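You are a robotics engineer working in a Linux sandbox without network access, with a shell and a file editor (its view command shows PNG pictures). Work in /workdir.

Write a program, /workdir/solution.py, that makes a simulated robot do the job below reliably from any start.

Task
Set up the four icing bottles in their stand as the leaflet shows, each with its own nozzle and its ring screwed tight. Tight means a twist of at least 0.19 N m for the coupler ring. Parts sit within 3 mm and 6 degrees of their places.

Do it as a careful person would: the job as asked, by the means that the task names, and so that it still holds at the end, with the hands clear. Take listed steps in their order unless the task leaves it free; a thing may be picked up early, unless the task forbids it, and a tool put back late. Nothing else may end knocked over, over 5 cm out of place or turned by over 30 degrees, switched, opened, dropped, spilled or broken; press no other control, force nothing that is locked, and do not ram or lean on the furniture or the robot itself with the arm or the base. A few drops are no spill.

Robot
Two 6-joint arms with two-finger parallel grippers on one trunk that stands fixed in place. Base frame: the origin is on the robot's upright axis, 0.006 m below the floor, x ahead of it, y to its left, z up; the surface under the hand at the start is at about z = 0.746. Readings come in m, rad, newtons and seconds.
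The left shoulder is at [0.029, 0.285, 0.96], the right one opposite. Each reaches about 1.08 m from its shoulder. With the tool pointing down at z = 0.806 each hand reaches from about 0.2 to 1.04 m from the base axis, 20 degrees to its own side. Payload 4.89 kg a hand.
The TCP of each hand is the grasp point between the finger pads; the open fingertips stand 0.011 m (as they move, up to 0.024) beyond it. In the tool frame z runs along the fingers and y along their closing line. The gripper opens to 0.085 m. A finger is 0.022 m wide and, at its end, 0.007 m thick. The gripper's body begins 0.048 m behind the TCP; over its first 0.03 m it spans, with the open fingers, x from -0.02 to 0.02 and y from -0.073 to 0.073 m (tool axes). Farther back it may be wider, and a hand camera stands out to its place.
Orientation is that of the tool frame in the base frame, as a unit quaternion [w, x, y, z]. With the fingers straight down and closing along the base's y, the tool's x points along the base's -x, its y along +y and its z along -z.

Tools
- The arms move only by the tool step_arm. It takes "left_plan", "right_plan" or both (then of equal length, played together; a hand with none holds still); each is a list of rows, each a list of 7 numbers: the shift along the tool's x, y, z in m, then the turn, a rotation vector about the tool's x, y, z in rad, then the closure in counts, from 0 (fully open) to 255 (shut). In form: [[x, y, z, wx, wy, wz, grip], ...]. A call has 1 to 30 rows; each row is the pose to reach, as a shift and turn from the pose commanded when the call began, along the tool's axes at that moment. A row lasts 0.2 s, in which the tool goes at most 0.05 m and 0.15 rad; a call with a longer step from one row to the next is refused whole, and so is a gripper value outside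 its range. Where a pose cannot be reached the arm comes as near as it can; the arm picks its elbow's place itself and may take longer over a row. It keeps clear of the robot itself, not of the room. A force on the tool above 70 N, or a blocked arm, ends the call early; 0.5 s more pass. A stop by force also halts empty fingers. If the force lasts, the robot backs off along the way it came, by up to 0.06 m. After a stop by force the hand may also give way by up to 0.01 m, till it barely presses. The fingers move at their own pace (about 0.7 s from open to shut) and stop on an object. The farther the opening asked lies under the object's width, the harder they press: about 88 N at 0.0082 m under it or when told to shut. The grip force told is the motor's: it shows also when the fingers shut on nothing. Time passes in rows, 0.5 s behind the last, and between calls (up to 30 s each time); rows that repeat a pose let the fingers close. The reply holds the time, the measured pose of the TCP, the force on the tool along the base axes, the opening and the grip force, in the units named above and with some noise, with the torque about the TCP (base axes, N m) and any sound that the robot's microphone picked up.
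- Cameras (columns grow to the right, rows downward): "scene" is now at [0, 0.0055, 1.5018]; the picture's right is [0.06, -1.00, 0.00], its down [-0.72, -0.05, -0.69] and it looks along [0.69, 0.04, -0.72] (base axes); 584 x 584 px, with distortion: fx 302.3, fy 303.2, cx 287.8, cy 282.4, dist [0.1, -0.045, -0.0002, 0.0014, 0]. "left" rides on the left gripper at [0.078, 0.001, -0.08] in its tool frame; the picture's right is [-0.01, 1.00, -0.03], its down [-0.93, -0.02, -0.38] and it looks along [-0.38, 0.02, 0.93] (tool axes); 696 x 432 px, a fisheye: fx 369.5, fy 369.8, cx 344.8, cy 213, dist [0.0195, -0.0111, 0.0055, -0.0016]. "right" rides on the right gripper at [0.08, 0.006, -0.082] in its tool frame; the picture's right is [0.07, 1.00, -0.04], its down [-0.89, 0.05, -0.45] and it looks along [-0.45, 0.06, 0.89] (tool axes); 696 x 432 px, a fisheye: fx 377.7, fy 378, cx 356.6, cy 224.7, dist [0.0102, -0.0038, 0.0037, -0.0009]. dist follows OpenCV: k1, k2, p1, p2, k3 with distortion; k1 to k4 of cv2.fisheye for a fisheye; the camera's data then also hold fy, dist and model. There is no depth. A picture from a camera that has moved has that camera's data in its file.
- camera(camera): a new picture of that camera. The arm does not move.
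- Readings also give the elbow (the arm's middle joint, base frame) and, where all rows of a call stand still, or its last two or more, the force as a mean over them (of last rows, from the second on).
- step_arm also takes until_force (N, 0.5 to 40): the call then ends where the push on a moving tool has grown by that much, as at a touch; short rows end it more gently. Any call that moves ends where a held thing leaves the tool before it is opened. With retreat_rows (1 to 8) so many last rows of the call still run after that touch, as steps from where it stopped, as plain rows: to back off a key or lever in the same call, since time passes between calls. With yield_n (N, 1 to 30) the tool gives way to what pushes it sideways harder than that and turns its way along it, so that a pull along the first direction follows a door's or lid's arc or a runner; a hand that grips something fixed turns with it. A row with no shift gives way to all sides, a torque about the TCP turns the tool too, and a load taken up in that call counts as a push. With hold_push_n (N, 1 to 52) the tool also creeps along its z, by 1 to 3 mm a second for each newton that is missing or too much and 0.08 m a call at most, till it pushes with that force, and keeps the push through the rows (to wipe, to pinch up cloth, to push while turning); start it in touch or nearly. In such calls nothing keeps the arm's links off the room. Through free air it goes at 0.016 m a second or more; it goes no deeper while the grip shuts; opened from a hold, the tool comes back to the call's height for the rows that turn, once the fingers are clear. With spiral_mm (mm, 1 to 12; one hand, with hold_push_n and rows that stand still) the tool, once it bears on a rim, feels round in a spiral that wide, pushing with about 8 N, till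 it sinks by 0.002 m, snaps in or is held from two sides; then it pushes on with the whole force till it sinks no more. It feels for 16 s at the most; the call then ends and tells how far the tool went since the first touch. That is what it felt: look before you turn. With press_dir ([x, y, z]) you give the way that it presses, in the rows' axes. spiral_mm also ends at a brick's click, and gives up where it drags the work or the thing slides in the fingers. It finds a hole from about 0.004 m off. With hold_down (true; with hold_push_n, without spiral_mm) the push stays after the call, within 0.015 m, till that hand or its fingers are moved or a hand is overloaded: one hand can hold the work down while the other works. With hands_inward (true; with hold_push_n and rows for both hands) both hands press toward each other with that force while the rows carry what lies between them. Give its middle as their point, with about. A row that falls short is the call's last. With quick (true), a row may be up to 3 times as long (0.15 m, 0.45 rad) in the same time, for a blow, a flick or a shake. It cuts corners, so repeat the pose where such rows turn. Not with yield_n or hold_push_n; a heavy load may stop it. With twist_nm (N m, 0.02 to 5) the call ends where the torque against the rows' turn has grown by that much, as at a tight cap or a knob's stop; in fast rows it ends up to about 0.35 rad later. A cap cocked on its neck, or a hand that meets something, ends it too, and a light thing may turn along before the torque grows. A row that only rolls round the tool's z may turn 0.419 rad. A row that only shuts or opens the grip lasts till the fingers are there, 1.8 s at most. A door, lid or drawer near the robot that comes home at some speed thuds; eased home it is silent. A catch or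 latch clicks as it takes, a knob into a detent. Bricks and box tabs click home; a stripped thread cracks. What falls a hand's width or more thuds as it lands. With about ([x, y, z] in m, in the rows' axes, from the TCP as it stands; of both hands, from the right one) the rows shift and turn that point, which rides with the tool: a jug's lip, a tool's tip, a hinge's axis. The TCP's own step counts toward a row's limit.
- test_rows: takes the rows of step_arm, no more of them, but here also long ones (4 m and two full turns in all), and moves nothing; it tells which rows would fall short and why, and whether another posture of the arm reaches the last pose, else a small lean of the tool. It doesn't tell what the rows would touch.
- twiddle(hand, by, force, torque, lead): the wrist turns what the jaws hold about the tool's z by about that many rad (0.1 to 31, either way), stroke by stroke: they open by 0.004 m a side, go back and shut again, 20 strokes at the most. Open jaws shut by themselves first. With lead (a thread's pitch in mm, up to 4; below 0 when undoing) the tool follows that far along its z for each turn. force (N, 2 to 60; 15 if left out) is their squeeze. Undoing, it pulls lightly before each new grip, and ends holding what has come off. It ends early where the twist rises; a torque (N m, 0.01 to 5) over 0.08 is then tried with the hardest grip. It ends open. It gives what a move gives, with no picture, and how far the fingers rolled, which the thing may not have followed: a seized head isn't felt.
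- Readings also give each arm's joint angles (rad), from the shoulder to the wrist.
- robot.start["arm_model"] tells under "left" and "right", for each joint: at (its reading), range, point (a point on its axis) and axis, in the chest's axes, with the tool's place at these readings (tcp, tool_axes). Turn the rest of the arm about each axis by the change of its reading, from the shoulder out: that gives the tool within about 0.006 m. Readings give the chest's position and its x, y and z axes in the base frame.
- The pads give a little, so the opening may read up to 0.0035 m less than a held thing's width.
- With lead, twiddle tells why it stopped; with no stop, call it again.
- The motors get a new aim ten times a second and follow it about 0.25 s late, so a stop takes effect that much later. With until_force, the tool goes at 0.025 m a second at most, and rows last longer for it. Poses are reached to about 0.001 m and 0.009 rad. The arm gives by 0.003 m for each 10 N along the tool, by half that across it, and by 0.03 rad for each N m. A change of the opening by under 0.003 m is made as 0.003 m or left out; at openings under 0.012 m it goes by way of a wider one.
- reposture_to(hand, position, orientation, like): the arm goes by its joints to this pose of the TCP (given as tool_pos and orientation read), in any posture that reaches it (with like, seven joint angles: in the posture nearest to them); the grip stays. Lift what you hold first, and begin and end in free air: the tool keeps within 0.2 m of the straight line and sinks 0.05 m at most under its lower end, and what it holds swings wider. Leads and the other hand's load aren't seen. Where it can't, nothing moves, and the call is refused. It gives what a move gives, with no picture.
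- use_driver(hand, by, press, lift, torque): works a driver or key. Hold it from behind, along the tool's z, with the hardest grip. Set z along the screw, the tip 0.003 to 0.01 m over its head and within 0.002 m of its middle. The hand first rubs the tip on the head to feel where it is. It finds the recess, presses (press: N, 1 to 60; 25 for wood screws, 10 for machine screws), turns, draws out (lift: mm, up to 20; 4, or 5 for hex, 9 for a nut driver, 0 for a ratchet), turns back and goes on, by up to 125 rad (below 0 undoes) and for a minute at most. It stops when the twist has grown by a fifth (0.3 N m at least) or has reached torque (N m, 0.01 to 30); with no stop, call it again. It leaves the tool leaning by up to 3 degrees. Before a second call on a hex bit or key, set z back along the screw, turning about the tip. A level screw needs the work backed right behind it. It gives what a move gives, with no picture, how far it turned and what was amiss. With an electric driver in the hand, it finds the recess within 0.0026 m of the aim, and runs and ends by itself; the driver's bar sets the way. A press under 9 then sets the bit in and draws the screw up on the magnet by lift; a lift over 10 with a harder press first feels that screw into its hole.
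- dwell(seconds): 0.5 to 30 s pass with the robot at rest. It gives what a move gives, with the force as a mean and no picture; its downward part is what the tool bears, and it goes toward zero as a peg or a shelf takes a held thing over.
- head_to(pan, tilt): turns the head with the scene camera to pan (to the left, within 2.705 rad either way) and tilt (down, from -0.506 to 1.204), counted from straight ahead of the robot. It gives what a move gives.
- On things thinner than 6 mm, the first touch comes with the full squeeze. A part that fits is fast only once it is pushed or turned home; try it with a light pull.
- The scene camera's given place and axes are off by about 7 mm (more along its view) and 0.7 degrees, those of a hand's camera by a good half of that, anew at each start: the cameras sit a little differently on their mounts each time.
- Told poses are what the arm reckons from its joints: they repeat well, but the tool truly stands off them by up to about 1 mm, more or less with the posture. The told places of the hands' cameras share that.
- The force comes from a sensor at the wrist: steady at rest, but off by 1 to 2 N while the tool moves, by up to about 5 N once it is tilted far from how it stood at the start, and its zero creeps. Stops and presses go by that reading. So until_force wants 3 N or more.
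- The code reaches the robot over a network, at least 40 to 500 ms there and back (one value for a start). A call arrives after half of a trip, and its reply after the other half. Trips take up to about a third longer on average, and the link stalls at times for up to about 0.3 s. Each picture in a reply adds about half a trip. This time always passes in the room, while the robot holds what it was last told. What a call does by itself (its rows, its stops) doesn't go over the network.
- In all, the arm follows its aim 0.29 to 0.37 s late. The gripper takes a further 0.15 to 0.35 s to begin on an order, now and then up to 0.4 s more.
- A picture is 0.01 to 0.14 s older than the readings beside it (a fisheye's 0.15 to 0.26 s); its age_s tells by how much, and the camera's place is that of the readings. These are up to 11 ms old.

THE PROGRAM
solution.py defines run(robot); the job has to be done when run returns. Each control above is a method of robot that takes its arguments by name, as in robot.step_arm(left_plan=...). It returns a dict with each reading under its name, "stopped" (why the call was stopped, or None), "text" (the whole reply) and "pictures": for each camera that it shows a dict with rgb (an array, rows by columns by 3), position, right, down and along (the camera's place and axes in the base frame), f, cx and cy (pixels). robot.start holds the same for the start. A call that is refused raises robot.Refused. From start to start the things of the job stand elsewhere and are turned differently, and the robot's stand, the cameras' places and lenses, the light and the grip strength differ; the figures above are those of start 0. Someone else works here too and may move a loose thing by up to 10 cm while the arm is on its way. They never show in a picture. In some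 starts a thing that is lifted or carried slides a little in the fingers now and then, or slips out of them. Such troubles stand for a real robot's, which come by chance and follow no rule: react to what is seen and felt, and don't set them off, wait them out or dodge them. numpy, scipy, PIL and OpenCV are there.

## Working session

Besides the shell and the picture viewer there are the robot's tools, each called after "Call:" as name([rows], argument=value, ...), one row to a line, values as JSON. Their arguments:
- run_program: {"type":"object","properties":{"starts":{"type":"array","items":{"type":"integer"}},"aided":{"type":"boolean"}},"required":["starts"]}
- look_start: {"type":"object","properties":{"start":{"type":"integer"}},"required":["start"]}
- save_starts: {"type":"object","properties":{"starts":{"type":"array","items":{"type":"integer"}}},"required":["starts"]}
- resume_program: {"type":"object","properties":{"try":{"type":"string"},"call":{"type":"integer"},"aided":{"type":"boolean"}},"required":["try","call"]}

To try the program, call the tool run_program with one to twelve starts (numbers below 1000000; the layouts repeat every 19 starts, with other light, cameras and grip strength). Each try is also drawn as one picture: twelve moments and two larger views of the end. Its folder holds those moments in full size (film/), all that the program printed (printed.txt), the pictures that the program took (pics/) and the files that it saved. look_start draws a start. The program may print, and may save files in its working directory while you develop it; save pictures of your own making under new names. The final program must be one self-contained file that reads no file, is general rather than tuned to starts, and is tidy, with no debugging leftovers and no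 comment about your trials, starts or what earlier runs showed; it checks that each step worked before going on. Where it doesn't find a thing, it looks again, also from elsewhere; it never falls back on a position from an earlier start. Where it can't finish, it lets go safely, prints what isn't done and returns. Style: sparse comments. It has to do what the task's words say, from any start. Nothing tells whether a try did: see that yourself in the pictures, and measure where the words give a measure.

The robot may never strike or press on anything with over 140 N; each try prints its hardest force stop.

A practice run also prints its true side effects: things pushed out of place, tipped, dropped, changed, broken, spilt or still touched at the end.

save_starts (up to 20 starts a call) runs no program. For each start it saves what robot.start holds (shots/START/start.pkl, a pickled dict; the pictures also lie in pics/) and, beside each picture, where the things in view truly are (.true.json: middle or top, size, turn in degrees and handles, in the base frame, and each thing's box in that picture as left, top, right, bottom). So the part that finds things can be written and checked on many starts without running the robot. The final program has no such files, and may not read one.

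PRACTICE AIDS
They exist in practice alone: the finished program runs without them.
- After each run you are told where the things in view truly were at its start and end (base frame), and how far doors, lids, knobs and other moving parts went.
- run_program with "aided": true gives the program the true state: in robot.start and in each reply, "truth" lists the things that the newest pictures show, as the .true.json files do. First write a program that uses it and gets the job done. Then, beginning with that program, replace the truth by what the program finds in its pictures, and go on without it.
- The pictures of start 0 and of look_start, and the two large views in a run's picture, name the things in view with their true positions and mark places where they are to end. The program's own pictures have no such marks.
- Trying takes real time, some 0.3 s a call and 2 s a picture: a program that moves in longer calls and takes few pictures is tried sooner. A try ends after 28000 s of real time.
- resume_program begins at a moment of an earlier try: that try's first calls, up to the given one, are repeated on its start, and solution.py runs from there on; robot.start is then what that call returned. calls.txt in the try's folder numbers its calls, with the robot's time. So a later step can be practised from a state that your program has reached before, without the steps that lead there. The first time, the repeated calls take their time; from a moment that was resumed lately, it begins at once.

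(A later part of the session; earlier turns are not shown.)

```bash
cd /workdir && cat dev/p7_world.py dev/p8_plan.py
```

```text
# What is known of the table, and the ways through it

class World:
    def __init__(self, arms):
        self.arms, self.table = arms, TABLE_GUESS
        self.stand = self.pan = self.leaflet = self.wall = None
        self.parts, self.scenes, self.mishaps = [], [], []
        self.unknown_below = 0.14
        self.doubt = 0.035

    def distance(self, points, skip=()):
        """Distance from each point to the nearest thing."""
        d = points[:, 2] - self.table - self.unknown_below * (points[:, 0] > 0.25)
        q = self.wall.local(points)
        d = np.minimum(d, -q[:, 1] - self.doubt)
        d = np.minimum(d, prism_distance(q[:, 1] + TABLE_WIDTH + 0.02, q[:, 2], -1, 0.09))
        d = np.minimum(d, box_distance(points, *TRUNK))
        q = self.leaflet.local(points)
        d = np.minimum(d, 0.2 - q[:, 0])
        face = np.maximum(0.437 * q[:, 2] - 0.899 * q[:, 0], np.abs(q[:, 1]) - 0.21)
        d = np.minimum(d, np.maximum(face, q[:, 2] - 0.27) - self.doubt)
        low = points[:, 2] < self.table + 0.3
        d[low] = np.minimum(d[low], self.clearance(points[low], skip))
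        return d

    def clearance(self, points, skip=()):
        """Distance from each point to the nearest of the stand, the nozzle pan and the parts."""
        d = box_distance(self.stand.local(points), (0, 0, -0.02), (0.15, 0.05, 0.02))
        q = self.pan.local(points)
        z, edge = q[:, 2] + PAN_RIM, box_distance(q[:, :2], 0, PAN_HALF - 0.012) - 0.012
        peg = norm(q[:, None, :2] - PEGS).min(1) - 0.0075
        for sideways, top in ((edge, PAN_FLOOR), (np.abs(edge + 0.003) - 0.003, PAN_RIM), (peg, PEG_TOP),
                              (box_distance(q[:, :2], MAT_AT, MAT_HALF), PAN_RIM)):
            d = np.minimum(d, prism_distance(sideways, z, -1, top))
        for part in self.parts:
            if part.pose is not None and part not in skip:
                close = norm(points - part.middle) < 0.2
                d[close] = np.minimum(d[close], part.distance(points[close]))
        return d

    def nooks(self, part, patch):
        """Points over a patch where the middle of the part may be if it leans or lies on something."""
        found = []
        for height in np.arange(0.006, 0.17, 0.003):
            layer = patch * (1, 1, 0) + (self.table + height) * UP
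            gap = self.clearance(layer, (part,))
            found.append(layer[(gap > 0.4 * part.shape.radius) & (gap < np.hypot(part.shape.height / 2, part.shape.radius))])
        return np.vstack(found)

    def floor(self, points):
        """Height of whatever level surface lies under each point."""
        x, y, _ = self.pan.local(points).T
        z = self.table + np.where(within(x, y, MAT_AT, MAT_HALF), PAN_RIM, PAN_FLOOR * within(x, y, (0, 0), PAN_HALF))
        x, y, _ = self.stand.local(points).T
        return np.where(within(x, y, (0, 0), (0.15, 0.05)), self.stand.p[2], z)

    def on_table(self, points, margin):
        across = self.wall.local(points)[:, 1]
        return (across < -margin) & (across > margin - TABLE_WIDTH) & (self.leaflet.local(points)[:, 0] < 0.2 - margin)

    def ground(self, points):
        """Points at every height at which a part may rest there."""
        points = points[self.on_table(points, 0.01)]
        points[:, 2] = self.floor(points) + 0.001
        uneven = box_distance(self.pan.local(points)[:, :2], 0, PAN_HALF) < 0.02
        return np.vstack([points[~uneven]] + [points[uneven] * (1, 1, 0) + (self.table + z) * UP
                                              for z in (0.002, 0.008, PAN_RIM)])

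    def free_spots(self, part):
        """A few places on the bare table with room round them, near the middle between the arms."""
        spots = grid((0.42, 0.8), (-0.35, 0.35), 0.02) + self.table * UP
        round_about = np.vstack([r * leanings((90, 12)) for r in (0.02, 0.045, 0.07)]) + 0.01 * UP
        room = self.distance((spots[:, None] + round_about).reshape(-1, 3), (part,)).reshape(len(spots), -1).min(1)
        spots, found = spots[(room > 0.009) & self.plain(spots)], []
        while len(spots) and len(found) < 4:
            found.append(spots[(norm(spots[:, :2] - (0.55, 0)) + 0.5 * norm(spots - part.middle)).argmin()])
            spots = spots[norm(spots - found[-1]) > 0.1]
        return found

    def plain(self, spots):
        """Where the head's last picture shows no edge of anything nearby."""
        scene = self.scenes[-1]
        pixels = scene.project(spots[:, None] + grid((-0.03, 0.03), (-0.03, 0.03), 0.01))
        return scene.sample(pixels, scene.edges.max(-1)).max(1) < 0.5

    def move_stand(self, stand):
        change = stand @ self.stand.inverse()
        for part in self.parts:
            if part.seated:
                part.pose = change @ part.pose
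        self.stand = stand

    def hider(self, *seen):
        """A test of which points are hidden from an eye by the stand or by parts other than these."""
        def hidden(points, eye):
            out = box_distance(self.stand.local(points), (0, 0, -0.021), (0.15, 0.05, 0.02)) < 0
            for part in self.parts:
                if part.known and part not in seen:
                    behind = norm(np.cross(unit(points - eye), part.middle - eye)) < 0.6 * part.shape.height + 0.012
                    if behind.any():
                        out[behind] |= part.hides(points[behind], eye)
            return out

        return hidden

    def rest(self, arm):
        y = min(0.45, self.wall.place(vec(-0.25, -0.27, 0))[1]) if arm.side == "left" else -0.55
        return Pose([0.42, y, self.table + 0.27], DOWN)

    def gaps(self, arm, tools, opening, skip=(), load=None, alone=False):
        """Least gap to anything at each pose of the tool, -1 where it is out of reach; alone: the other arm rests."""
        hand = arm.hand_balls(opening)
        bulk = hand[hand[:, 3] > 0.011]
        # Fingertips may come close to things; the rest of the arm keeps further off.
        hand[:, 3] += np.where(hand[:, 3] > 0.011, 0.005, 0)
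        if load is not None:
            hand = np.vstack([hand, load])
        other = next(a for a in self.arms if a is not arm)
        others = other.bulk(self.rest(other) if alone else other.tool)
        gaps = np.full(len(tools), -1.0)
        postures = [(i, Posture(arm, tool)) for i, tool in enumerate(tools)]
        leeway = 1.2 * Posture(arm, arm.tool).excess
        postures = [(i, posture) for i, posture in postures if np.all(posture.excess <= leeway)]
        for first in range(0, len(postures), 100):
            batch = postures[first:first + 100]
            balls = np.array([np.vstack([np.c_[tools[i].place(hand[:, :3]), hand[:, 3]], p.balls + (0, 0, 0, 0.01)])
                              for i, p in batch])
            least = (self.distance(balls[..., :3].reshape(-1, 3), skip).reshape(len(batch), -1) - balls[..., 3]).min(1)
            for (i, posture), own, gap in zip(batch, balls, least):
                own = own[own[:, 3] > 0.012]
                apart = (norm(own[:, None, :3] - others[:, :3]) - own[:, 3:] - others[:, 3]).min() - 0.02
                front = own[:len(bulk)][bulk[:, 2] > -0.16]
                folded = (norm(front[:, None, :3] - posture.forearm) - front[:, 3:]).min() - 0.055
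                gaps[i] = min(gap, apart, max(folded, 0.03) if folded > 0 else folded)
        return gaps

    def route(self, arm, goal, opening):
        """Rows of a clear way to the goal, as low as will do, or None."""
        start = arm.tool
        first, last = Posture(arm, start).angles, Posture(arm, goal).angles
        load, skip = None, (arm.load,)
        if arm.load:
            load = np.pad(arm.held.place(arm.load.shape.surface), ((0, 0), (0, 1)))
        ends = self.gaps(arm, [start, goal], opening, skip, load)
        pace = 0.75 if arm.load else 1.0

        def leg(a, b, s0, s1):
            spin = np.abs(last - first) * (s1 - s0)
            length = max(norm(b - a), (np.hypot(spin[1] + spin[3], spin[2]) + spin[0]) * 0.045 / 0.14)
            if length < 0.001:
                return []
            return [Pose(a + s * (b - a), from_angles(*(first + (s0 + s * (s1 - s0)) * (last - first))))
                    for s in eased(length, 0.045 * pace)]

        def via(p, height, inward):
            return vec(*(p - inward * unit(p - arm.base))[:2], max(p[2], height))

        low, high = sorted((start.p[2], goal.p[2]))
        options = [(low, 0)] + [(high + rise, inward) for rise in (0, 0.03, 0.06, 0.1, 0.15, 0.22)
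                                for inward in (0, 0.04, 0.1)]
        best = -np.inf, None
        for height, inward in options:
            a, b = via(start.p, height, inward), via(goal.p, height, inward)
            rows = leg(start.p, a, 0, 0) + leg(a, b, 0, 1) + leg(b, goal.p, 1, 1) + [goal]
            halves = [Pose((u.p + v.p) / 2, u.R @ turn(rotvec(u.R.T @ v.R) / 2)) for u, v in zip([start] + rows, rows)]
            way = np.array([pose.p for pose in rows + halves])
            need = np.minimum(0.022, np.minimum(ends[0] + 0.2 * norm(way - start.p), ends[1] + 0.2 * norm(way - goal.p)))
            spare = (self.gaps(arm, rows + halves, opening, skip, load) - need).min()
            if spare > -0.003:
                return rows
            best = max(best, (spare, rows), key=lambda option: option[0])
        return best[1] if best[0] > -0.01 else None

    def viewpoints(self, arm, target, distance, tilts):
        """Clear poses of the tool from which its camera looks at the target, from as near the distance as may be."""
        turns = [yawed(bearing) @ turn([0, -tilt, 0]) @ DOWN
                 for tilt in tilts for bearing in np.radians(np.arange(-180, 180, 30))]
        found = []
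        for more in (0, 0.03, 0.07):
            tools = [Pose(target - R @ (arm.camera.p + (distance + more) * arm.camera.axis), R) for R in turns]
            clear = self.gaps(arm, tools, OPEN) > 0.015
            found += [tool for tool, ok in zip(tools, clear) if ok and Posture(arm, tool).strain < 1]
            turns = [R for R, ok in zip(turns, clear) if not ok]
        return found

    def coverage(self, arm, points, wanted, distance):
        """Poses of the tool that between them show each point from so many clearly different sides."""
        targets = [points.mean(0)]
        while norm(points[:, None] - targets).min(1).max() > 0.11:
            far = points[norm(points[:, None] - targets).min(1).argmax()]
            targets.append(far + 0.05 * unit(targets[0] - far))
        tools = [tool for target in targets for tool in self.viewpoints(arm, target, distance, (-0.1, 0.25))]
        if not tools:
            return []
        cameras = [tool @ arm.camera for tool in tools]
        x, y, z = np.moveaxis([camera.local(points) for camera in cameras], -1, 0)
        lines = np.array([camera.p - points for camera in cameras])
        worth = (np.abs(x) < z) * (y > -0.55 * z) * (y < 0.25 * z) * np.clip(2.2 - norm(lines) / distance, 0, 1)
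        need, novelty, chosen = np.full(len(points), float(wanted)), np.ones(worth.shape), []
        while len(chosen) < 12:
            gain = np.minimum(worth * novelty, need)
            best = (gain * (0.3 + need / wanted)).sum(1).argmax()
            if chosen and gain[best].mean() < 0.12:
                break
            need -= gain[best]
            apart = np.clip(norm(unit(lines) - unit(lines[best])) / 0.5, 0, 1)
            novelty = np.minimum(novelty, np.where(worth[best] > 0, apart, 1))
            chosen.append(tools[best])
        return chosen


# Choosing a hand and a grasp

RETREAT, STROKE, STROKE_ROWS = 0.06, 0.6, 30
Grasp = namedtuple("Grasp", "pose width cost lean")
Plan = namedtuple("Plan", "cost arm grasp width opening spin goal")


def holds(part, slant):
    """Where the pads may touch: the height on the part, the depth behind the fingertips, and a cost."""
    if isinstance(part, Bottle):
        return [(0.072 - 0.011 * min(slant, 1), 0.012, 0)]
    found = [(0.01, 0.0055, 0), (0.014, 0.0055, 1), (0.0177, 0.0055, 2)]
    if slant > 1:
        found += [(0.01, 0.0035, 1.5)] + [(0.024, 0.0045, 8)] * isinstance(part, Nozzle)
    return found


def grasps(part):
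    """Poses of the tool in the part's axes. A level hand has no room at the stand, so its load goes in with a lean."""
    bottle = isinstance(part, Bottle)
    angles = (15, 30, 45, 60, 75, 90) + (105, 120) * bottle + (82, 105, 120) * isinstance(part, Nozzle)
    for degrees in (0, *angles, *np.negative(angles)):
        slant, side = np.radians(abs(degrees)), np.sign(degrees)
        R = turn([0, side * slant, 0]) @ DOWN
        lean = side * np.radians(78 - abs(degrees)) if isinstance(part, Nozzle) and 78 < abs(degrees) <= 90 else 0
        for height, depth, cost in holds(part, slant):
            # On a low part the pads' lowest corner stays 7 mm under the place where they touch.
            if not bottle and degrees == 0:
                depth = 0.007
            margin = 0.011 if bottle or degrees == 0 else (0.007 - depth * abs(np.cos(slant))) / np.sin(slant)
            width = 2 * part.shape.radius_at(height - 0.005) if isinstance(part, Nozzle) else part.width
            touch = vec(side * (margin - 0.011), 0, fingertip(width) - depth)
            pose = Pose(height * UP - R @ touch, R)
            yield Grasp(pose, width, cost + 4 * abs(lean), lean)
            if bottle:
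                yield Grasp(Pose(0 * UP, yawed(np.pi / 4)) @ pose, BOTTLE_DIAGONAL, 4, 0)
            if bottle and part.pose.tilt > 1:
                yield from (Grasp(Pose(0 * UP, yawed(roll)) @ pose, width, 6, 0) for roll in (0.26, -0.26))
            if isinstance(part, Ring) and 30 <= abs(degrees) <= 60:
                yield Grasp(Pose(RING.height * UP, DOWN) @ pose, width, cost, 0)
    if isinstance(part, Nozzle):
        for side in (1, -1):
            R, length = turn([side * np.pi / 2, 0, 0]), part.shape.height
            yield Grasp(Pose(length / 2 * UP - R[:, 2] * (fingertip(length) - 0.001), R), length, 4, 0)


def awkwardness(arm, tools):
    costs = np.full(len(tools), np.inf)
    for i, tool in enumerate(tools):
        posture = tool.axis[2] < 0.05 and Posture(arm, tool)
        if posture and not posture.excess.any():
            costs[i] = (np.pi - tool.tilt) ** 2 + posture.strain
    return costs


def passage_costs(world, arm, part, tools, width, opening, rise):
    """How awkward it is to reach each pose with open fingers, close them and lift by rise; inf where it won't do."""
    costs = awkwardness(arm, tools)
    for failed in world.mishaps:
        unlike = [np.abs(np.abs(failed.R.T @ tool.R) - np.eye(3)).max() / 0.4 + norm(failed.p - tool.p) / 0.15 for tool in tools]
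        costs += 3 * np.exp(-np.square(unlike))
    checks = [(width, 0, 0), (opening, 0, 0), (opening, 0.004, 0), (opening, 0.012, 0), (opening, 0.027, 0),
              (opening, part.hover, 0), (width, 0, rise / 2), (width, 0, rise)]
    for span, back, up in checks:
        left = np.flatnonzero(np.isfinite(costs))
        if len(left):
            gaps = world.gaps(arm, [tools[i].backed(back).shifted(up * UP) for i in left], span, (part,), alone=True)
            costs[left] += np.where(gaps > 0.0003, 0.002 / (np.abs(gaps) + 0.001), np.inf)
    return costs


def leaning(part, goal, lean):
    return goal @ Pose(part.shape.radius * abs(lean) * UP, turn([0, lean, 0])) if goal.tilt < 0.1 else goal


def plan_move(world, part, goals, favoured):
    """The easiest way to take a part to one of these poses, or None."""
    spins = np.radians(np.arange(0, 360, 90 if isinstance(part, Bottle) else 10))
    lowest = np.cross(part.pose.axis, UP) @ part.pose.R
    if not isinstance(part, Bottle) and norm(lowest) > 0.01:
        spins = spins + heading(lowest)
    options, plans = [], []
    for grasp, arm in itertools.product(grasps(part), world.arms):
        picks = [part.pose.spun(spin) @ grasp.pose for spin in spins]
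        places = [leaning(part, goal, grasp.lean) @ grasp.pose for goal in goals]
        extra = grasp.cost + 1.5 * (arm is not favoured)
        least = extra + awkwardness(arm, picks).min() + min((np.pi - tool.tilt) ** 2 for tool in places)
        options += [(least + more, extra + more, grasp, arm, picks, places, slack) for slack, more in ((0.013, 0), (0.007, 1.2))]
    for least, extra, grasp, arm, picks, places, slack in sorted(options, key=lambda option: option[0]):
        if len(plans) == 10 or least >= min([np.inf] + [plan.cost for plan in plans]):
            break
        pick_costs = extra + passage_costs(world, arm, part, picks, grasp.width, grasp.width + slack, 0.03)
        if np.isinf(pick_costs.min()):
            continue
        place_costs = passage_costs(world, arm, part, places, grasp.width, grasp.width + 0.012, part.clearing)
        turning = norm(np.array([Posture(arm, tool).angles for tool in picks])[:, None]
                       - [Posture(arm, tool).angles for tool in places])
        costs = pick_costs[:, None] + place_costs + 0.1 * turning
        i, j = np.unravel_index(costs.argmin(), costs.shape)
        if np.isfinite(costs[i, j]):
            plans.append(Plan(costs[i, j], arm, grasp.pose, grasp.width, grasp.width + slack, spins[i],
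                              leaning(part, goals[j], grasp.lean)))
    return min(plans, key=lambda plan: plan.cost, default=None)


def landings(world, part, tilts):
    """Poses in which the part may be set down on the bare table."""
    angles = itertools.product(range(0, 360, 30), tilts, (0, 45) if isinstance(part, Bottle) else (0,))
    turns = Rotation.from_euler("ZYZ", list(angles), degrees=True).as_matrix()
    half = part.shape.height / 2
    found = [Pose(spot - ((part.shape.surface - half * UP) @ R[2]).min() * UP, R).backed(half)
             for spot in world.free_spots(part) for R in turns]
    if not found:
        raise Stuck(f"there is no room for {part}")
    return found


def plan_relay(world, part, favoured):
    """A move to the bare table, upright if it can be, for a part that cannot go straight to its place."""
    return (plan_move(world, part, landings(world, part, (0,)), favoured)
            or plan_move(world, part, landings(world, part, (part.lying, -part.lying)), favoured))


def plan_landing(world, arm):
    """Where to set down the load as it lies in the fingers, which may meet the table just before it does."""
    goals = landings(world, arm.load, (0, arm.load.lying, -arm.load.lying))
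    for rise in (0, 0.005, 0.012):
        costs = passage_costs(world, arm, arm.load, [goal.shifted(rise * UP) @ arm.held.inverse() for goal in goals],
                              arm.opening, arm.opening + 0.012, arm.load.clearing)
        if np.isfinite(costs).any():
            return goals[(costs + [goal.tilt for goal in goals]).argmin()].shifted(rise * UP)
    raise Stuck(f"there is no room for {arm.load}")


def plan_turning(world, ring, favoured):
    """The easiest way to take a seated ring from straight above."""
    grasp, width, *_ = next(grasps(ring))
    spins, plans = np.radians(np.arange(0, 360, 15)), []
    for arm in world.arms:
        tools = [ring.pose.spun(spin) @ grasp for spin in spins]
        costs = passage_costs(world, arm, ring, tools, width, width + 0.013, RETREAT + 0.01) + (arm is not favoured)
        costs += sum(awkwardness(arm, [tool.spun(k * STROKE / 3) for tool in tools]) for k in (1, 2, 3)) / 3
        costs += [0.2 * norm(rotvec(arm.tool.R.T @ tool.R)) for tool in tools]
        plans.append(Plan(costs.min(), arm, grasp, width, width + 0.013, spins[costs.argmin()], None))
    best = min(plans, key=lambda plan: plan.cost)
    return best if np.isfinite(best.cost) else None
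```

```bash
cd /workdir && sed -n 1,290p dev/p9_job.py
```

```text
# Moving about and looking

def fit_level(outline_of, views, guess, sigma, reaches, mount=None, hidden=None):
    """A level pattern's pose, and the share of its outline found in each view; may also correct a camera's mount."""
    def outlines(x):
        if mount is not None:
            mount[:] = x[4:]
        *outline, used = outline_of(Pose(x[:3], yawed(x[3])))
        return [(view, (*outline, used & ~covered)) for view, covered in zip(views, covers)]

    points = outline_of(guess)[0]
    covers = [hidden(points, view.eye) if hidden else np.zeros(len(points), bool) for view in views]
    start = [*guess.p, guess.yaw]
    if mount is not None:
        start, sigma = start + [0] * 6, [*sigma] + [0.003] * 3 + [0.007] * 3
    x, support = fit_edges(outlines, start, sigma, reaches)
    return Pose(x[:3], yawed(x[3])), support[:, 0] / np.maximum(support[:, 1], 15)


class Surveyor:
    def __init__(self, robot):
        self.link = Link(robot)
        self.left, self.right = self.arms = [Arm(self.link, side) for side in ("left", "right")]
        self.world = World(self.arms)
        self.head_mount = np.zeros(6)

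    def other(self, arm):
        return self.left if arm is self.right else self.right

    def go(self, arm, goal):
        rows = self.world.route(arm, goal, max(arm.asked, arm.opening))
        stopped = arm.follow(rows) if rows else "there is no clear way"
        if stopped:
            self.world.mishaps.append(goal)
            raise Stuck(f"the {arm.side} hand did not arrive: {stopped}")

    def park(self, arm):
        rest = self.world.rest(arm)
        if norm(arm.tool.p - rest.p) > 0.03:
            self.go(arm, rest)

    def tour(self, arm, tools):
        """Pictures from these poses, nearest first."""
        def way(tool):
            return norm(tool.p - arm.tool.p) / 0.3 + norm(Posture(arm, tool).angles - Posture(arm, arm.tool).angles)

        views, tools = [], list(tools)
        while tools:
            tools.sort(key=way)
            rows = self.world.route(arm, tools.pop(0), max(arm.asked, arm.opening))
            if rows is not None and not arm.follow(rows + rows[-1:]):
                if arm.asked < OPEN:
                    arm.grip(OPEN)
                views.append(arm.picture())
        return views

    def circle(self, arm, target, distance, count):
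        """Pictures of one place, with the hand turned as many ways as it can be."""
        self.park(self.other(arm))
        tools = self.world.viewpoints(arm, target, distance, (-0.3, 0, 0.3))
        chosen = sorted(tools, key=lambda tool: norm(rotvec(tool.R.T @ arm.tool.R)))[:1]
        while 0 < len(chosen) < count:
            chosen.append(max(tools, key=lambda tool: min(norm(rotvec(tool.R.T @ c.R) * (2, 2, 1)) for c in chosen)))
        return self.tour(arm, chosen)

    def see_scene(self):
        view = View(self.link.call("camera", camera="scene")["pictures"]["scene"], self.head_mount)
        view.block_balls(np.vstack([arm.bulk(arm.tool) for arm in self.arms]) + (0, 0, 0, 0.005))
        self.world.scenes.append(view)
        self.read_scenes()

    def read_scenes(self):
        world = self.world
        world.wall = spot_wall(world.scenes, world.table) or world.wall
        world.leaflet = spot_leaflet(world.scenes, world.table) or world.leaflet
        world.pan = spot_pan(world.scenes, world.table) or world.pan
        log("scenes", *[x and np.r_[x.p[:2], x.yaw] for x in (world.wall, world.leaflet, world.pan)])

    def look_around(self):
        world = self.world
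        for pan in (0.0, 0.3, -0.3, None):
            self.see_scene()
            world.stand = spot_stand(world.scenes, world.table)
            if all((world.wall, world.leaflet, world.pan, world.stand)):
                return
            if pan is not None:
                self.link.call("head_to", pan=pan, tilt=0.85)
        raise Stuck("the stand, the nozzle pan and the leaflet are not all in sight")

    def calibrate(self, arm):
        """Measures the empty stand, and with it the table's height and how the hand's camera sits and sees white."""
        world = self.world
        for _ in range(4):
            arm.mount[:] = 0
            views = self.circle(arm, world.stand.p, 0.26, 5)
            world.stand = spot_stand(views, world.table, around(world.stand, 0.15)) or world.stand
            for pockets in (0, 1, -1) if len(views) > 3 else ():
                guess = world.stand.shifted(pockets * POCKET_PITCH * world.stand.R[:, 0])
                stand, support = fit_level(stand_outline, views, guess, (0.01, 0.01, 0.01, 0.03),
                                           (12, 12, 8, 5, 3, 2, 2), arm.mount)
                log("calibrate", arm.side, stand.p, np.degrees(stand.yaw), support)
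                if support.mean() > 0.87 and support.min() > 0.6:
                    world.stand, world.table = stand, stand.p[2] - STAND_HEIGHT
                    plain = [view.project(stand.place(grid((-0.14, 0.14), (-0.017, -0.017), 0.02))) for view in views]
                    arm.white = np.median(np.vstack([v.sample(p)[v.shows(p)] for v, p in zip(views, plain)]), 0)
                    return
        raise Stuck("the stand cannot be measured")

    def correct_scene(self):
        """Corrects the head's camera by the stand as the hand has measured it."""
        def outlines(x):
            scene.mount[:] = x
            return [(scene, stand_outline(stand))]

        scene, stand = self.world.scenes[-1], self.world.stand
        seen = spot_stand([scene], self.world.table, around(stand, 0.06)) or stand
        rough = np.r_[0, 0, 0, rotvec(swing(seen.p - scene.eye, stand.p - scene.eye)) @ scene.axes]
        _, support = fit_edges(outlines, rough, [0.006, 0.006, 0.01] + [0.012] * 3, (4, 3, 2, 2))
        log("scene", support[0])
        if support[0, 0] > 0.85 * support[0, 1]:
            self.world.doubt = 0.02
        else:
            scene.mount[:] = rough
        self.read_scenes()

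    def measure_pan(self, views):
        world = self.world
        guesses = [world.pan, spot_pan(views, world.table, around(world.pan, 0.12)) or world.pan]
        pan, support = best_fit(fit_level(mat_outline, views, guess.shifted(by), (0.02, 0.02, 0.0001, 0.1), (8, 6, 4, 3, 2))
                                for guess in guesses for by in grid((-0.008, 0.008), (-0.008, 0.008), 0.008))
        log("pan", (pan.p - world.pan.p) * 1e3, (pan.p - guesses[1].p) * 1e3, support.mean())
        if support.mean() > 0.7:
            world.pan = pan

    def find_stand(self, arm):
        """Looks for the stand again, and takes what is seated in it along."""
        world = self.world
        views = self.circle(arm, world.stand.p, 0.33, 3)
        fits = [fit_level(stand_outline, views, guess, (0.01, 0.01, 0.0005, 0.03), (12, 8, 5, 3, 2))
                for guess in (world.stand, spot_stand(views, world.table, around(world.stand, 0.15))) if guess and views]
        log("find stand", *[(np.round(1e3 * (f[0].p - world.stand.p)), f[1]) for f in fits])
        if not fits or best_fit(fits)[1].mean() < 0.45:
            raise Stuck("the stand is not clearly seen")
        world.move_stand(best_fit(fits)[0])

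    def survey(self, frame, xs, ys, kinds, wanted=3.5, missing=None):
        """Looks over a patch of the table for the loose parts of these kinds, and with more care for a missing one."""
        world = self.world
        area = frame.place(grid(xs, ys, 0.03))
        area = area[world.on_table(area, 0.06) & (area[:, 0] > 0.25)]
        if not len(area):
            return
        area[:, 2] = world.table + (0.06 if Bottle in kinds else 0.015)
        arm = self.left if area[:, 1].mean() > world.stand.p[1] else self.right
        self.park(self.other(arm))
        views = self.tour(arm, world.coverage(arm, area, wanted, 0.3 if Bottle in kinds else 0.26))
        if not views:
            return
        if Bottle not in kinds:
            self.measure_pan(views)
        patch = frame.place(grid(np.add(xs, (-0.03, 0.03)), np.add(ys, (-0.03, 0.03)), 0.003))
        sought = [part for part in world.parts if isinstance(part, kinds) and not part.seated
                  and (not part.known or norm(area[:, :2] - part.middle[:2]).min() < 0.025)]
        certain = [part for part in world.parts if part.known and part not in sought]
        for kind in kinds:
            if loose := [part for part in sought if isinstance(part, kind)]:
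                certain += recognise(loose, views, resting_guesses(kind, views, world.ground(patch), len(loose) + 6), certain)
        if missing and not missing.known:
            recognise([missing], views, propped_guesses(missing, views, world.nooks(missing, patch)), certain, world.hider())
            log("propped", missing.known and missing.middle, missing.known and np.degrees(missing.pose.tilt))
        log("survey", len(views), "views", *[f"\n   {p} {p.middle} {np.degrees(p.pose.tilt):.0f}" for p in certain if p in sought])

    def search(self, part):
        """Looks for a missing part where it was last, then further round, then over the whole table."""
        world = self.world
        near = world.pan.p if part.last_seen is None else part.last_seen
        patches = sorted(world.wall.place(grid((-0.25, 0.15), (-1.02, -0.22), 0.4)), key=lambda p: norm(p - near))
        for middle, reach in [(near, 0.11), (near, 0.22)] * (part.last_seen is not None) + [(p, 0.2) for p in patches]:
            self.survey(Pose(middle, world.wall.R), (-reach, reach), (-reach, reach),
                        (Bottle,) if isinstance(part, Bottle) else (Ring, Nozzle), missing=part)
            if part.known:
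                return
        raise Missing(f"{part} is nowhere to be seen")

    def get_bearings(self):
        world = self.world
        self.look_around()
        for arm in self.arms:
            self.park(arm)
        self.see_scene()
        self.calibrate(self.right)
        self.correct_scene()
        self.survey(world.pan, (-0.17, 0.13), (-0.23, 0.16), (Ring, Nozzle), 4)
        self.calibrate(self.left)
        self.survey(world.wall, (-0.39, 0.21), (-0.49, -0.07), (Bottle,), 3)
        for part in world.parts:
            if not part.known:
                with suppress(Missing):
                    self.search(part)
        world.unknown_below = 0.0


# The job

def close_to(pose, place):
    log("sits", (pose.p - place.p) * 1e3, np.degrees(between(pose.axis, place.axis)))
    return norm(pose.p - place.p) < 0.0025 and between(pose.axis, place.axis) < np.radians(5)


class Job(Surveyor):
    def __init__(self, robot):
        super().__init__(robot)
        self.bottles = [Bottle(colour, BOTTLE) for colour in COLOURS]
        self.nozzles = [Nozzle(metal, CONES[metal]) for metal in NOZZLES]
        self.rings = [Ring("white", RING) for _ in COLOURS]
        self.world.parts = self.bottles + self.nozzles + self.rings
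        self.busy = self.left

    def set_of(self, part):
        """The bottle, nozzle and ring that belong together."""
        return self.world.parts[self.world.parts.index(part) % 4::4]

    def seat_of(self, part):
        if isinstance(part, Bottle):
            pocket = vec(POCKET_X[self.bottles.index(part)], POCKET_Y, POCKET_FLOOR - STAND_HEIGHT)
            return self.world.stand @ Pose(pocket, np.eye(3))
        return self.set_of(part)[0].pose @ Pose((NECK_TOP if isinstance(part, Nozzle) else RING_START) * UP, np.eye(3))

    def place_of(self, part):
        """The seat; for a ring, the nearest place along its thread."""
        seat = self.seat_of(part)
        return seat.shifted(isinstance(part, Ring) * np.clip(part.pose.p[2] - seat.p[2], RING_HOME - RING_START, 0) * UP)

    def measure_seat(self, part, views):
        """Measures what the part goes into or onto; tells whether that is as it was thought to be."""
        world = self.world
        if isinstance(part, Bottle):
            stand, support = fit_level(stand_outline, views, world.stand, (0.002, 0.002, 0.0002, 0.005), (6, 4, 3, 2),
                                       hidden=world.hider())
            log("stand", (stand.p - world.stand.p) * 1e3, support)
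            if support.mean() > 0.6:
                world.move_stand(stand)
            return support.mean() > 0.6
        pieces = self.set_of(part)
        below = pieces[:pieces.index(part)]
        self.shift_set(part, self.seat_of(below[0]).p - below[0].pose.p)
        shift, support = fit_stack(below, views, world.hider)
        if support[0] > 0.45:
            self.shift_set(part, shift)
        log("neck", shift * 1e3, support, [p.shows_colour(views, world.hider(p)) for p in below[1:]])
        return (norm(shift) < 0.004 and support[0] > 0.52 and (part.seated or support.min() > 0.42)
                and all(piece.shows_colour(views, world.hider(piece)) for piece in below[1:]))

    def shift_set(self, part, by):
        for piece in self.set_of(part):
            if piece.seated:
                piece.pose = piece.pose.shifted(by)

    def confirm(self, arm, part):
        """Looks at a part just before taking it, since it may have been moved."""
        pose, support = locate(part.shape, [arm.picture()], part.pose, vec(0.002, 0.002, 0), 0, 0.08,
                               shift=vec(0.002, 0.002, 0.0001), tilt=0.005, hidden=self.world.hider(part))
        log("confirm", (middle_of(part.shape, pose) - part.middle) * 1e3, np.degrees(between(pose.axis, part.pose.axis)), support)
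        if support > 0.5:
            part.rest_at(pose)
        elif part.last_seen is None or norm(part.last_seen - part.middle) > 0.002:
            part.lose()
            raise Stuck(f"{part} is no longer where it was")

    def pick(self, part, plan):
        log("PLAN", part, plan.arm.side, "cost %.1f beta %.0f open %.3f tilt %.0f" % (plan.cost, np.degrees(np.arctan2(-plan.grasp.axis[0], -plan.grasp.axis[2])), plan.opening, np.degrees(part.pose.tilt)))
        arm = self.busy = plan.arm
        self.park(self.other(arm))
        part.pose = part.pose.spun(plan.spin)
        arm.asked = plan.opening
        self.go(arm, (part.pose @ plan.grasp).backed(part.hover))
        self.confirm(arm, part)
        tool = part.pose @ plan.grasp
        blocked = arm.line(tool.backed(0.03), until_force=5) or arm.line(tool, until_force=5)
        log("descended", tool.local(arm.tool.p) * 1e3, blocked, arm.reading("force"))
        if norm(arm.tool.p - tool.p) < part.shortfall:
            tool = arm.tool.backed(0.0025) if blocked else tool
            arm.settle(tool, until_force=5)
            arm.grip(plan.width - SQUEEZE)
            log("gripped", arm.opening, arm.reading("finger_force"), arm.reading("force"))
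            if arm.gripping and arm.opening < plan.width + 0.004:
                arm.load, arm.held = part, tool.inverse() @ part.pose
                arm.line(tool.shifted(0.03 * UP), 0.012)
```

```bash
cd /workdir && sed -n 290,560p dev/p9_job.py; cat dev/z_rec.py; cat rb.py dv.py ed.py
```

```text
                arm.line(tool.shifted(0.03 * UP), 0.012)
                return
            arm.grip(plan.opening)
        arm.line(tool.backed(part.hover), 0.015)
        self.world.mishaps.append(tool)
        part.lose()
        raise Stuck(f"the fingers did not get {part}")

    def aim(self, arm, goal):
        """The pose of the tool that puts its load at the goal."""
        now = arm.tool @ arm.held
        askew = rotvec(swing(now.axis, goal.axis))
        for share in (1, 0.7, 0.4, 0):
            R = turn(askew * share * (norm(askew) > 0.03))
            if isinstance(arm.load, Bottle) and goal.tilt < 0.1:
                R = yawed(wrap(goal.yaw - heading(R @ arm.tool.R[:, 1]), np.pi / 4)) @ R
            tool = Pose(goal.p, R @ now.R) @ arm.held.inverse()
            if (1 - share) * norm(askew) < 0.12 and self.world.gaps(arm, [tool], arm.opening, self.set_of(arm.load))[0] > -0.001:
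                return tool
        raise Stuck(f"{arm.load} lies badly in the fingers")

    def carry(self, arm, goal):
        """Takes the load over the goal and sees how it lies in the fingers; returns that picture."""
        above = goal.shifted(arm.load.clearing * UP) @ arm.held.inverse()
        if between(above.place(arm.camera.p) - above.p, UP) < 0.6:
            above = above.shifted(-0.03 * unit(above.R[:, 0] * (1, 1, 0)))
        self.go(arm, above)
        return self.see_load(arm)

    def see_load(self, arm):
        view = arm.picture()
        arm.load.pose = held_pose(arm.load, view, view.tool @ arm.held)
        arm.held = view.tool.inverse() @ arm.load.pose
        return view

    def lower(self, arm, goal, entry):
        """Lowers the load till it bears on something, and returns how far over the goal that is."""
        tool = self.aim(arm, goal)
        ready = tool.shifted((entry + 0.008) * UP)
        if not (arm.line(ready, until_force=5) or arm.settle(ready, until_force=5)):
            arm.line(tool.shifted(-0.006 * UP), min(entry / 6, 0.004), until_force=4)
        log("lowered", (arm.tool.p - tool.p) * 1e3, arm.reading("force"))
        return arm.tool.p[2] - tool.p[2]

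    def release(self, arm):
        arm.load.pose, arm.load = arm.tool @ arm.held, None
        arm.grip(arm.opening + 0.012)
        arm.line(arm.tool.backed(RETREAT), 0.015, rest=2)

    def set_down(self, arm, goal):
        part = arm.load
        self.carry(arm, goal)
        self.lower(arm, goal, 0.01)
        self.release(arm)
        self.inspect(arm, part, goal)

    def inspect(self, arm, part, guess):
        """Measures a part from several sides."""
        views = self.circle(arm, middle_of(part.shape, guess), 0.22, 3)
        pose, support = locate(part.shape, views, guess, vec(0.014, 0.014, 0.016), 32, 0.05, hidden=self.world.hider(part))
        log("inspect", (pose.p - guess.p) * 1e3, np.degrees(pose.tilt), support)
        if support < 0.5:
            part.pose = guess
            part.lose()
            raise Stuck(f"{part} is not where it was let go")
        part.rest_at(pose)
        return views

    def check_closely(self, arm, part):
        part.seated = False
        self.measure_seat(part, self.inspect(arm, part, self.seat_of(part)))
        if not close_to(part.pose, self.place_of(part)):
            raise Stuck(f"{part} does not sit in its place")
        part.pose, part.seated = self.place_of(part), True

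    def check_seated(self, arm, part):
        part.pose, view = self.seat_of(part), arm.picture()
        self.measure_seat(part, [view])
        pose, support = fit_part(part.shape, [view], self.seat_of(part), vec(0.003, 0.003, 0.0002), 0.05, (8, 6, 4, 3, 2),
                                 self.world.hider(part))
        log("seated?", support)
        if support > 0.55 and close_to(pose, self.seat_of(part)):
            part.pose, part.seated = self.seat_of(part), True
        else:
            self.check_closely(arm, part)

    def ease_in(self, arm, goal):
        part = arm.load
        for _ in range(3):
            if self.lower(arm, goal, part.entry) < part.snag:
                return
            before = arm.tool @ arm.held
            arm.feel_in()
            self.see_load(arm)
            log("felt", (part.pose.p - goal.p) * 1e3)
            if part.pose.p[2] - goal.p[2] < 0.55 * part.entry:
                return
            arm.line(arm.tool.shifted(0.015 * UP), 0.012)
            # A part that bears on one side of its rim tips away from where it has to go.
            goal = goal.shifted(np.clip(0.01 * (before.axis - part.pose.axis), -0.0025, 0.0025) * (1, 1, 0))
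        raise Stuck(f"{part} does not go into its place")

    def insert(self, arm, goal):
        part, helper = arm.load, self.other(arm)
        offset = self.seat_of(part).inverse() @ goal
        if not self.measure_seat(part, [self.carry(arm, goal)]):
            self.find_stand(helper)
            if not isinstance(part, Bottle):
                self.check_closely(helper, self.set_of(part)[isinstance(part, Ring)])
            self.park(helper)
            self.measure_seat(part, [self.carry(arm, self.seat_of(part) @ offset)])
        self.ease_in(arm, self.seat_of(part) @ offset)
        self.release(arm)
        self.check_seated(arm, part)

    def try_seating(self, part):
        world = self.world
        if not part.known and part.last_seen is not None and norm((part.last_seen - self.seat_of(part).p)[:2]) < 0.04:
            self.find_stand(self.busy)
            with suppress(Stuck):
                return self.check_closely(self.busy, part)
        if not part.known:
            self.search(part)
        seat, step = self.seat_of(part), 90 if isinstance(part, Bottle) else 15
        if plan := plan_move(world, part, [seat.spun(a) for a in np.radians(np.arange(0, 360, step))], self.busy):
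            self.pick(part, plan)
            return self.insert(plan.arm, plan.goal)
        self.make_room(part)

    def make_room(self, part):
        """Moves a part that cannot go straight to its place, or else a loose neighbour, to the bare table."""
        loose = [other for other in self.world.parts if other.known and not other.seated and norm(other.middle - part.middle) < 0.1]
        for other in sorted(loose, key=lambda other: norm(other.middle - part.middle)):
            if plan := plan_relay(self.world, other, self.busy):
                log("RELAY")
                self.pick(other, plan)
                return self.set_down(plan.arm, plan.goal)
        part.lose()
        raise Stuck(f"neither hand can get at {part}")

    def put_aside(self):
        """Sets down whatever a hand still holds."""
        for arm in self.arms:
            if arm.load:
                with suppress(Stuck):
                    self.carry(arm, plan_landing(self.world, arm))
            if arm.load:
                with suppress(Stuck):
                    arm.line(arm.tool.shifted((self.world.table - arm.tool.p[2]) * UP), until_force=4)
                    part = arm.load
                    self.release(arm)
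                    part.lose()

    def run_down(self, arm, angle):
        """Spins the loose ring along its thread with a light grip, and returns by how much."""
        rolled = 0.0
        for _ in range(3):
            if abs(angle) - rolled < 0.8:
                break
            reply = self.link.call("twiddle", hand=arm.side, by=float(angle - np.sign(angle) * rolled), force=10, torque=0.08,
                                   lead=float(np.sign(angle) * THREAD_PITCH))
            rolled += abs(reply.get("fingers rolled", 0))
            log("twiddle", rolled, reply["stopped"], arm.tool.p, arm.reading("force"))
            if reply["stopped"]:
                break
        return rolled

    def stroke(self, arm, first, way):
        """One slow, firm turn of the ring from or to the first grasp; its angle, and whether the twist ended it."""
        arm.roll_to(first.shifted((arm.tool.p - first.p) * UP).spun(STROKE * (way < 0)))
        arm.grip(Ring.width - 2 * SQUEEZE)
        start = arm.tool
        rows = [start.spun(angle).backed(-angle * THREAD_PITCH / 2000 / np.pi)
                for angle in np.linspace(0, way * STROKE, STROKE_ROWS + 1)[1:]]
        stopped = arm.follow(rows, twist_nm=TWIST if way > 0 else 2 * TWIST)
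        log("stroke", stopped, rotvec(start.R.T @ arm.tool.R)[2], arm.opening, arm.reading("force"), arm.reading("torque"))
        bears = arm.gripping and "torque" in (stopped or "")
        arm.grip(Ring.width + 0.012)
        return rotvec(start.R.T @ arm.tool.R)[2], bears

    def screw(self, arm, height):
        """Turns the ring between the fingers home from so high up; tells whether it then bears the twist."""
        due, first = 2000 * np.pi * height / THREAD_PITCH, arm.tool
        # Quick strokes stop late and would drag the stand round, so the last ones are slow.
        rolled, bears = self.run_down(arm, max(due - 2, 0)), False
        arm.asked = Ring.width + 0.012
        for _ in range(12):
            angle, bears = self.stroke(arm, first, 1)
            rolled += angle
            if bears or angle < STROKE / 2:
                break
        if bears and rolled < due - 6:
            # It binds far too early, so it is cocked: undo it and let it settle.
            self.stroke(arm, first, -1)
            self.run_down(arm, -rolled - 1)
            arm.grip(Ring.width + 0.012)
            return False
        return bears

    def measure_ring(self, arm, ring, home):
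        view = arm.picture()
        self.measure_seat(ring, [view])
        guess = self.seat_of(ring).shifted(home * UP)
        ring.pose, support = locate(RING, [view], guess, vec(0, 0, 0.01), 0, shift=vec(0.0001, 0.0001, 0.005), tilt=0.03,
                                    hidden=self.world.hider(ring))
        log("home?", (ring.pose.p - guess.p) * 1e3, np.degrees(ring.pose.tilt), support)
        if support < 0.5 or not close_to(ring.pose, guess):
            self.measure_seat(ring, self.inspect(arm, ring, guess))

    def try_tightening(self, ring):
        for second_look in (False, True):
            plan = plan_turning(self.world, ring, self.busy)
            if plan is None:
                raise Stuck("neither hand can turn the ring")
            arm = self.busy = plan.arm
            self.park(self.other(arm))
            arm.asked = plan.opening
            self.go(arm, (ring.pose.spun(plan.spin) @ plan.grasp).backed(RETREAT))
            if self.measure_seat(ring, [arm.picture()]) or second_look:
                break
            self.find_stand(arm)
        tool = ring.pose.spun(plan.spin) @ plan.grasp
        height = ring.pose.p[2] - self.set_of(ring)[0].pose.p[2] - RING_HOME
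        bears = not (arm.line(tool, until_force=5) or arm.settle(tool)) and self.screw(arm, height)
        arm.line(arm.tool.backed(RETREAT + 0.01), 0.015, rest=2)
        self.measure_ring(arm, ring, RING_HOME - RING_START)
        ring.tight = bears and close_to(ring.pose, self.seat_of(ring).shifted((RING_HOME - RING_START) * UP))
        ring.pose = self.place_of(ring)
        if not ring.tight:
            raise Stuck("the ring is not yet tight")

    def work(self):
        self.get_bearings()
        tries = Counter()
        while part := next((part for part in self.world.parts if not part.done), None):
            tries[part] += 1
            if tries[part] > 12:
                raise Stuck(f"all tries with {part} have failed")
            try:
                (self.try_tightening if part.seated else self.try_seating)(part)
            except Missing:
                raise
            except Stuck as trouble:
                print(f"Trying again: {trouble}.")
                self.put_aside()

    def finish(self):
        if self.world.unknown_below == 0:
            self.put_aside()
            for arm in (self.busy, self.other(self.busy)):
                with suppress(Stuck):
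                    self.park(arm)
        undone = [f"{part} is not in its place" for part in self.bottles + self.nozzles if not part.seated]
        undone += [f"the ring of {bottle} is not tight" for bottle, ring in zip(self.bottles, self.rings) if not ring.done]
        print("Not done: " + "; ".join(undone) + "." if undone else "All four bottles are set up.")


def run(robot):
    job = Job(robot)
    try:
        job.work()
    except Stuck as trouble:
        print(f"Stopping: {trouble}.")
    finally:
        job.finish()


# ---- dev-only recorder
import pickle, time, traceback
class Rec:
    def __init__(s, robot):
        s.r = robot; s.start = robot.start; s.Refused = robot.Refused; s.log = []; s.lines = []
    def __getattr__(s, name):
        def f(**kw):
            try:
                r = getattr(s.r, name)(**kw)
            except s.Refused as e:
                s.log.append((name, kw, dict(refused=str(e)), '')); raise
            q = dict(r)
            if 'pictures' in q:
                q['pictures'] = {k: dict(v, rgb=cv2.imencode('.png', v['rgb'])[1]) for k, v in q['pictures'].items()}
            s.log.append((name, kw, q, ''))
            return r
        return f
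_run = run
_print = print
def log(*a):
    REC.lines.append('[%d] ' % len(REC.log) + ' '.join('%.3f' % x if isinstance(x, float) else str(x.round(4 if np.abs(x).max() < 1.3 else 1)) if isinstance(x, np.ndarray) else str(x) for x in a))
def log_text(reply):
    for l in reply.get('text', '').split('\n'):
        if l and not l.startswith(('left_', 'right_', 'chest', 'head', 't:', 'left joints', 'right joints', 'fingers rolled', 'strokes', 'the left tool went', 'the right tool went', 'taken')) and not any(k in l for k in ('as much as was asked', 'twist at the wrist', 'torque grew', 'bears again')): log('TEXT', l[:200])
def print(*a):
    log('PRINT', *a); _print(*a)
import inspect
CASES = []
_SH = {id(BOTTLE): 'BOTTLE', id(RING): 'RING', **{id(v): f'CONES["{k}"]' for k, v in CONES.items()}}
def _hook(fn):
    def g(shape, views, guess, *a, **k):
        r = fn(shape, views, guess, *a, **k); fr = inspect.currentframe().f_back
        while fr.f_code.co_name in ('held_pose', '<genexpr>'): fr = fr.f_back
        part = fr.f_locals.get('part') or fr.f_locals.get('ring') or (fr.f_code.co_name == 'see_load' and fr.f_locals['arm'].load)
        if 'self' in fr.f_locals and part:
            CASES.append(dict(call=len(REC.log), n=len(views), where=fr.f_code.co_name, shape=_SH[id(shape)], guess=(guess.p, guess.R), fit=(r[0].p, r[0].R), support=r[1], truth=REC.log[-1][2].get('truth'),
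                stand=(JOB.world.stand.p, JOB.world.stand.R), parts=[p.pose and (p.pose.p, p.pose.R) for p in JOB.world.parts], k=JOB.world.parts.index(part)))
        return r
    return g
fit_part = _hook(fit_part); locate = _hook(locate)
_init = Job.__init__
def _keep(self, robot):
    global JOB
    JOB = self; _init(self, robot)
Job.__init__ = _keep
def run(robot):
    global REC
    np.set_printoptions(precision=4, suppress=True, linewidth=170)
    REC = Rec(robot); t0 = time.time()
    try:
        _run(REC)
    except Exception:
        print(traceback.format_exc())
    finally:
        log('cpu %.0f wall %.0f' % (time.process_time(), time.time() - t0))
        open('log.txt', 'w').write('\n'.join(REC.lines) + '\n')
        pickle.dump(CASES, open('cases.pkl', 'wb'))
        for k in range(0, len(REC.log), 150):
            pickle.dump(REC.log[k:k + 150], open('log%02d.pkl' % (k // 150), 'wb'))
        pickle.dump(dict(start=robot.start, log=[], kept=dict(mounts={a.side: a.mount for a in JOB.arms}, whites={a.side: a.white for a in JOB.arms})), open('rec.pkl', 'wb'))
# rebuild a Job on the kinematic stand-in from a recorded run at a call
from dv import *
from fake import Fake
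import re
def rebuild(d,call):
    R=load_rec(d); f=Fake(R['start']); j=Job(f); w=j.world
    for n,kw,q,_ in R['log'][:call]:
        f.st.update({k:v for k,v in q.items() if k!='pictures'})
    j.link.state.update({k:v for k,v in f.st.items() if k!='pictures'})
    c=[c for c in pickle.load(open(d+'/cases.pkl','rb')) if c['call']<=call][-1]
    w.stand=Pose(*c['stand']); w.table=w.stand.p[2]-.04; w.unknown_below=0.; w.doubt=.02
    l=[l for l in open(d+'/log.txt') if '] scenes' in l][-1]
    a=[np.array(x.split(),float) for x in re.findall(r'\[([^\]]*)\]',l)[1:]]
    w.wall,w.leaflet,w.pan=[Pose([*x[:2],w.table+z],yawed(x[2])) for x,z in zip(a,(0,0,PAN_RIM))]
    for arm in j.arms: arm.mount[:]=R['kept']['mounts'][arm.side]; arm.white=R['kept']['whites'][arm.side]; arm.check_load=lambda:None
    i=[i for i,l in enumerate(R['log']) if l[0]=='camera' and l[1]['camera']=='scene'][-1]
    w.scenes=[rec_view(R,i)]
    for p,q in zip(w.parts,c['parts']):
        if q: p.pose=Pose(*q); p.known=True
    for p in w.parts:
        if p.known and j.set_of(p)[0].pose and norm((p.pose.p-j.seat_of(p).p))<.012: p.seated=True
    def views(lo,hi):
        out=[]
        for i in range(lo-1,hi):
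            if R['log'][i][0]=='camera':
                v=rec_view(R,i); v.white=R['kept']['whites'][R['log'][i][1]['camera']]; out.append(v)
        return out
    return R,f,j,w,views
import pickle,glob
for f in sorted(glob.glob('/workdir/dev/p[0-9]*_*.py')): exec(open(f).read())
def draw(view,outs,z=2,crop=None,col=(255,0,0)):
    im=cv2.resize(view.rgb,None,fx=z,fy=z,interpolation=cv2.INTER_CUBIC)
    for o in outs:
        P=o[0][o[3]] if isinstance(o,tuple) else o
        for u in view.project(P):
            cv2.circle(im,tuple(np.round(((u+.5)*z-.5)*4).astype(int).tolist()),3,col,-1,cv2.LINE_AA,2)
    if crop is not None:
        c,s=crop; u=((view.project(np.array(c))+.5)*z).astype(int); s=s*z
        im=cv2.copyMakeBorder(im,s,s,s,s,cv2.BORDER_CONSTANT); u=np.clip(u,0,view.size.astype(int)*z-1); im=im[u[1]:u[1]+2*s,u[0]:u[0]+2*s]
    return im[::-1,::-1] if view.fisheye else im
def sheet(ims,n,name='v/a.png'):
    ims=list(ims)
    while len(ims)%n: ims.append(ims[0]*0)
    cv2.imwrite(name,np.vstack([np.hstack(ims[i:i+n]) for i in range(0,len(ims),n)])[...,::-1])
np.set_printoptions(precision=4,suppress=True,linewidth=170)
import json
log=print
log_text=lambda r:None
def truth_of(s):
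    th={}
    for c in ['scene','left','right']:
        for t in json.load(open(f'/workdir/shots/{s}/pics/000_{c}.true.json'))['things']: th[(t['name'],tuple(t['centre']))]=t
    return list(th.values())
def load_rec(d):
    if isinstance(d,int): d=sorted(glob.glob(f'/workdir/runs/*_start{d}'))[-1]
    R=pickle.load(open(d+'/rec.pkl','rb')); R['dir']=d
    for f in sorted(glob.glob(d+'/log??.pkl')): R['log']+=pickle.load(open(f,'rb'))
    return R
def rec_view(R,i,mount=None):
    name,kw,q,tag=R['log'][i]; c=kw['camera']; p=dict(q['pictures'][c]); p['rgb']=cv2.imdecode(p['rgb'],-1)
    class Rb: start=R['start']
    link=Link(Rb)
    for n2,k2,q2,t2 in R['log'][:i]: link.state.update({k:v for k,v in q2.items() if k!='pictures'})
    if c=='scene': return View(p,R['kept'].get('scene_mount',np.zeros(6)))
    link.call=lambda *a,**k: dict(pictures={c:p})
    st=link.state; link.state=dict(R['start']); arm=Arm(link,c); link.state=st
    arm.mount=R['kept']['mounts'][c].copy() if mount is None else mount
    v=arm.picture(); v.truth=q.get('truth'); return v
def rec_views(R,tag,mount=None): return [rec_view(R,i,mount) for i,l in enumerate(R['log']) if l[0]=='camera' and l[3]==tag]
def rec_truth(R):
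    th={}
    for l in R['log']:
        for t in l[2].get('truth',[]) or []: th[(t['name'],tuple(np.round(t['centre'],2)) if 'ring' in t['name'] else 0)]=t
    return list(th.values())
def white_of(views,stand):
    pts=stand.place(grid((-.14,.14),(-.017,-.017),.02))
    return np.median(np.vstack([v.sample(v.project(pts))[v.shows(v.project(pts))] for v in views]),0)
DATA=[2,4,38,39,41]+list(range(43,57))
def data(s): return load_rec(sorted(glob.glob(f'/workdir/runs/0[01][089]_start{s}'))[0])
_RECS={}
def cases_of(*dirs):
    out=[]
    for d in dirs:
        _RECS[d]=load_rec(d)
        for c in pickle.load(open(d+'/cases.pkl','rb')):
            c['dir']=d; c['name']=c['shape']; c['shape']=eval(c['shape']); c['guess']=Pose(*c['guess']); c['fit']=Pose(*c['fit']); out.append(c)
    return out
def case_view(c): return rec_view(_RECS[c['dir']],c['call']-1)
def case_truth(c):
    key='bottle' if c['name'][:4] in ('BOTT','NECK') else 'ring' if c['name']=='RING' else 'nozzle'
    h={'NECK':.06,'CAPP':(c['shape'].height+.11)/2}.get(c['name'][:4],c['shape'].height/2)
    t=min([t for t in c['truth'] if t['name'].endswith(key)],key=lambda t:norm(c['guess'].place(h*UP)-t['centre']))
    return t,h
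def sub(p,*pairs):
    import glob
    p=glob.glob('/workdir/dev/'+p+'_*.py')[0] if '.' not in p else p
    s=open(p).read()
    for a,b in pairs:
        assert s.count(a)==1,(p,s.count(a),a); s=s.replace(a,b)
    open(p,'w').write(s)
```

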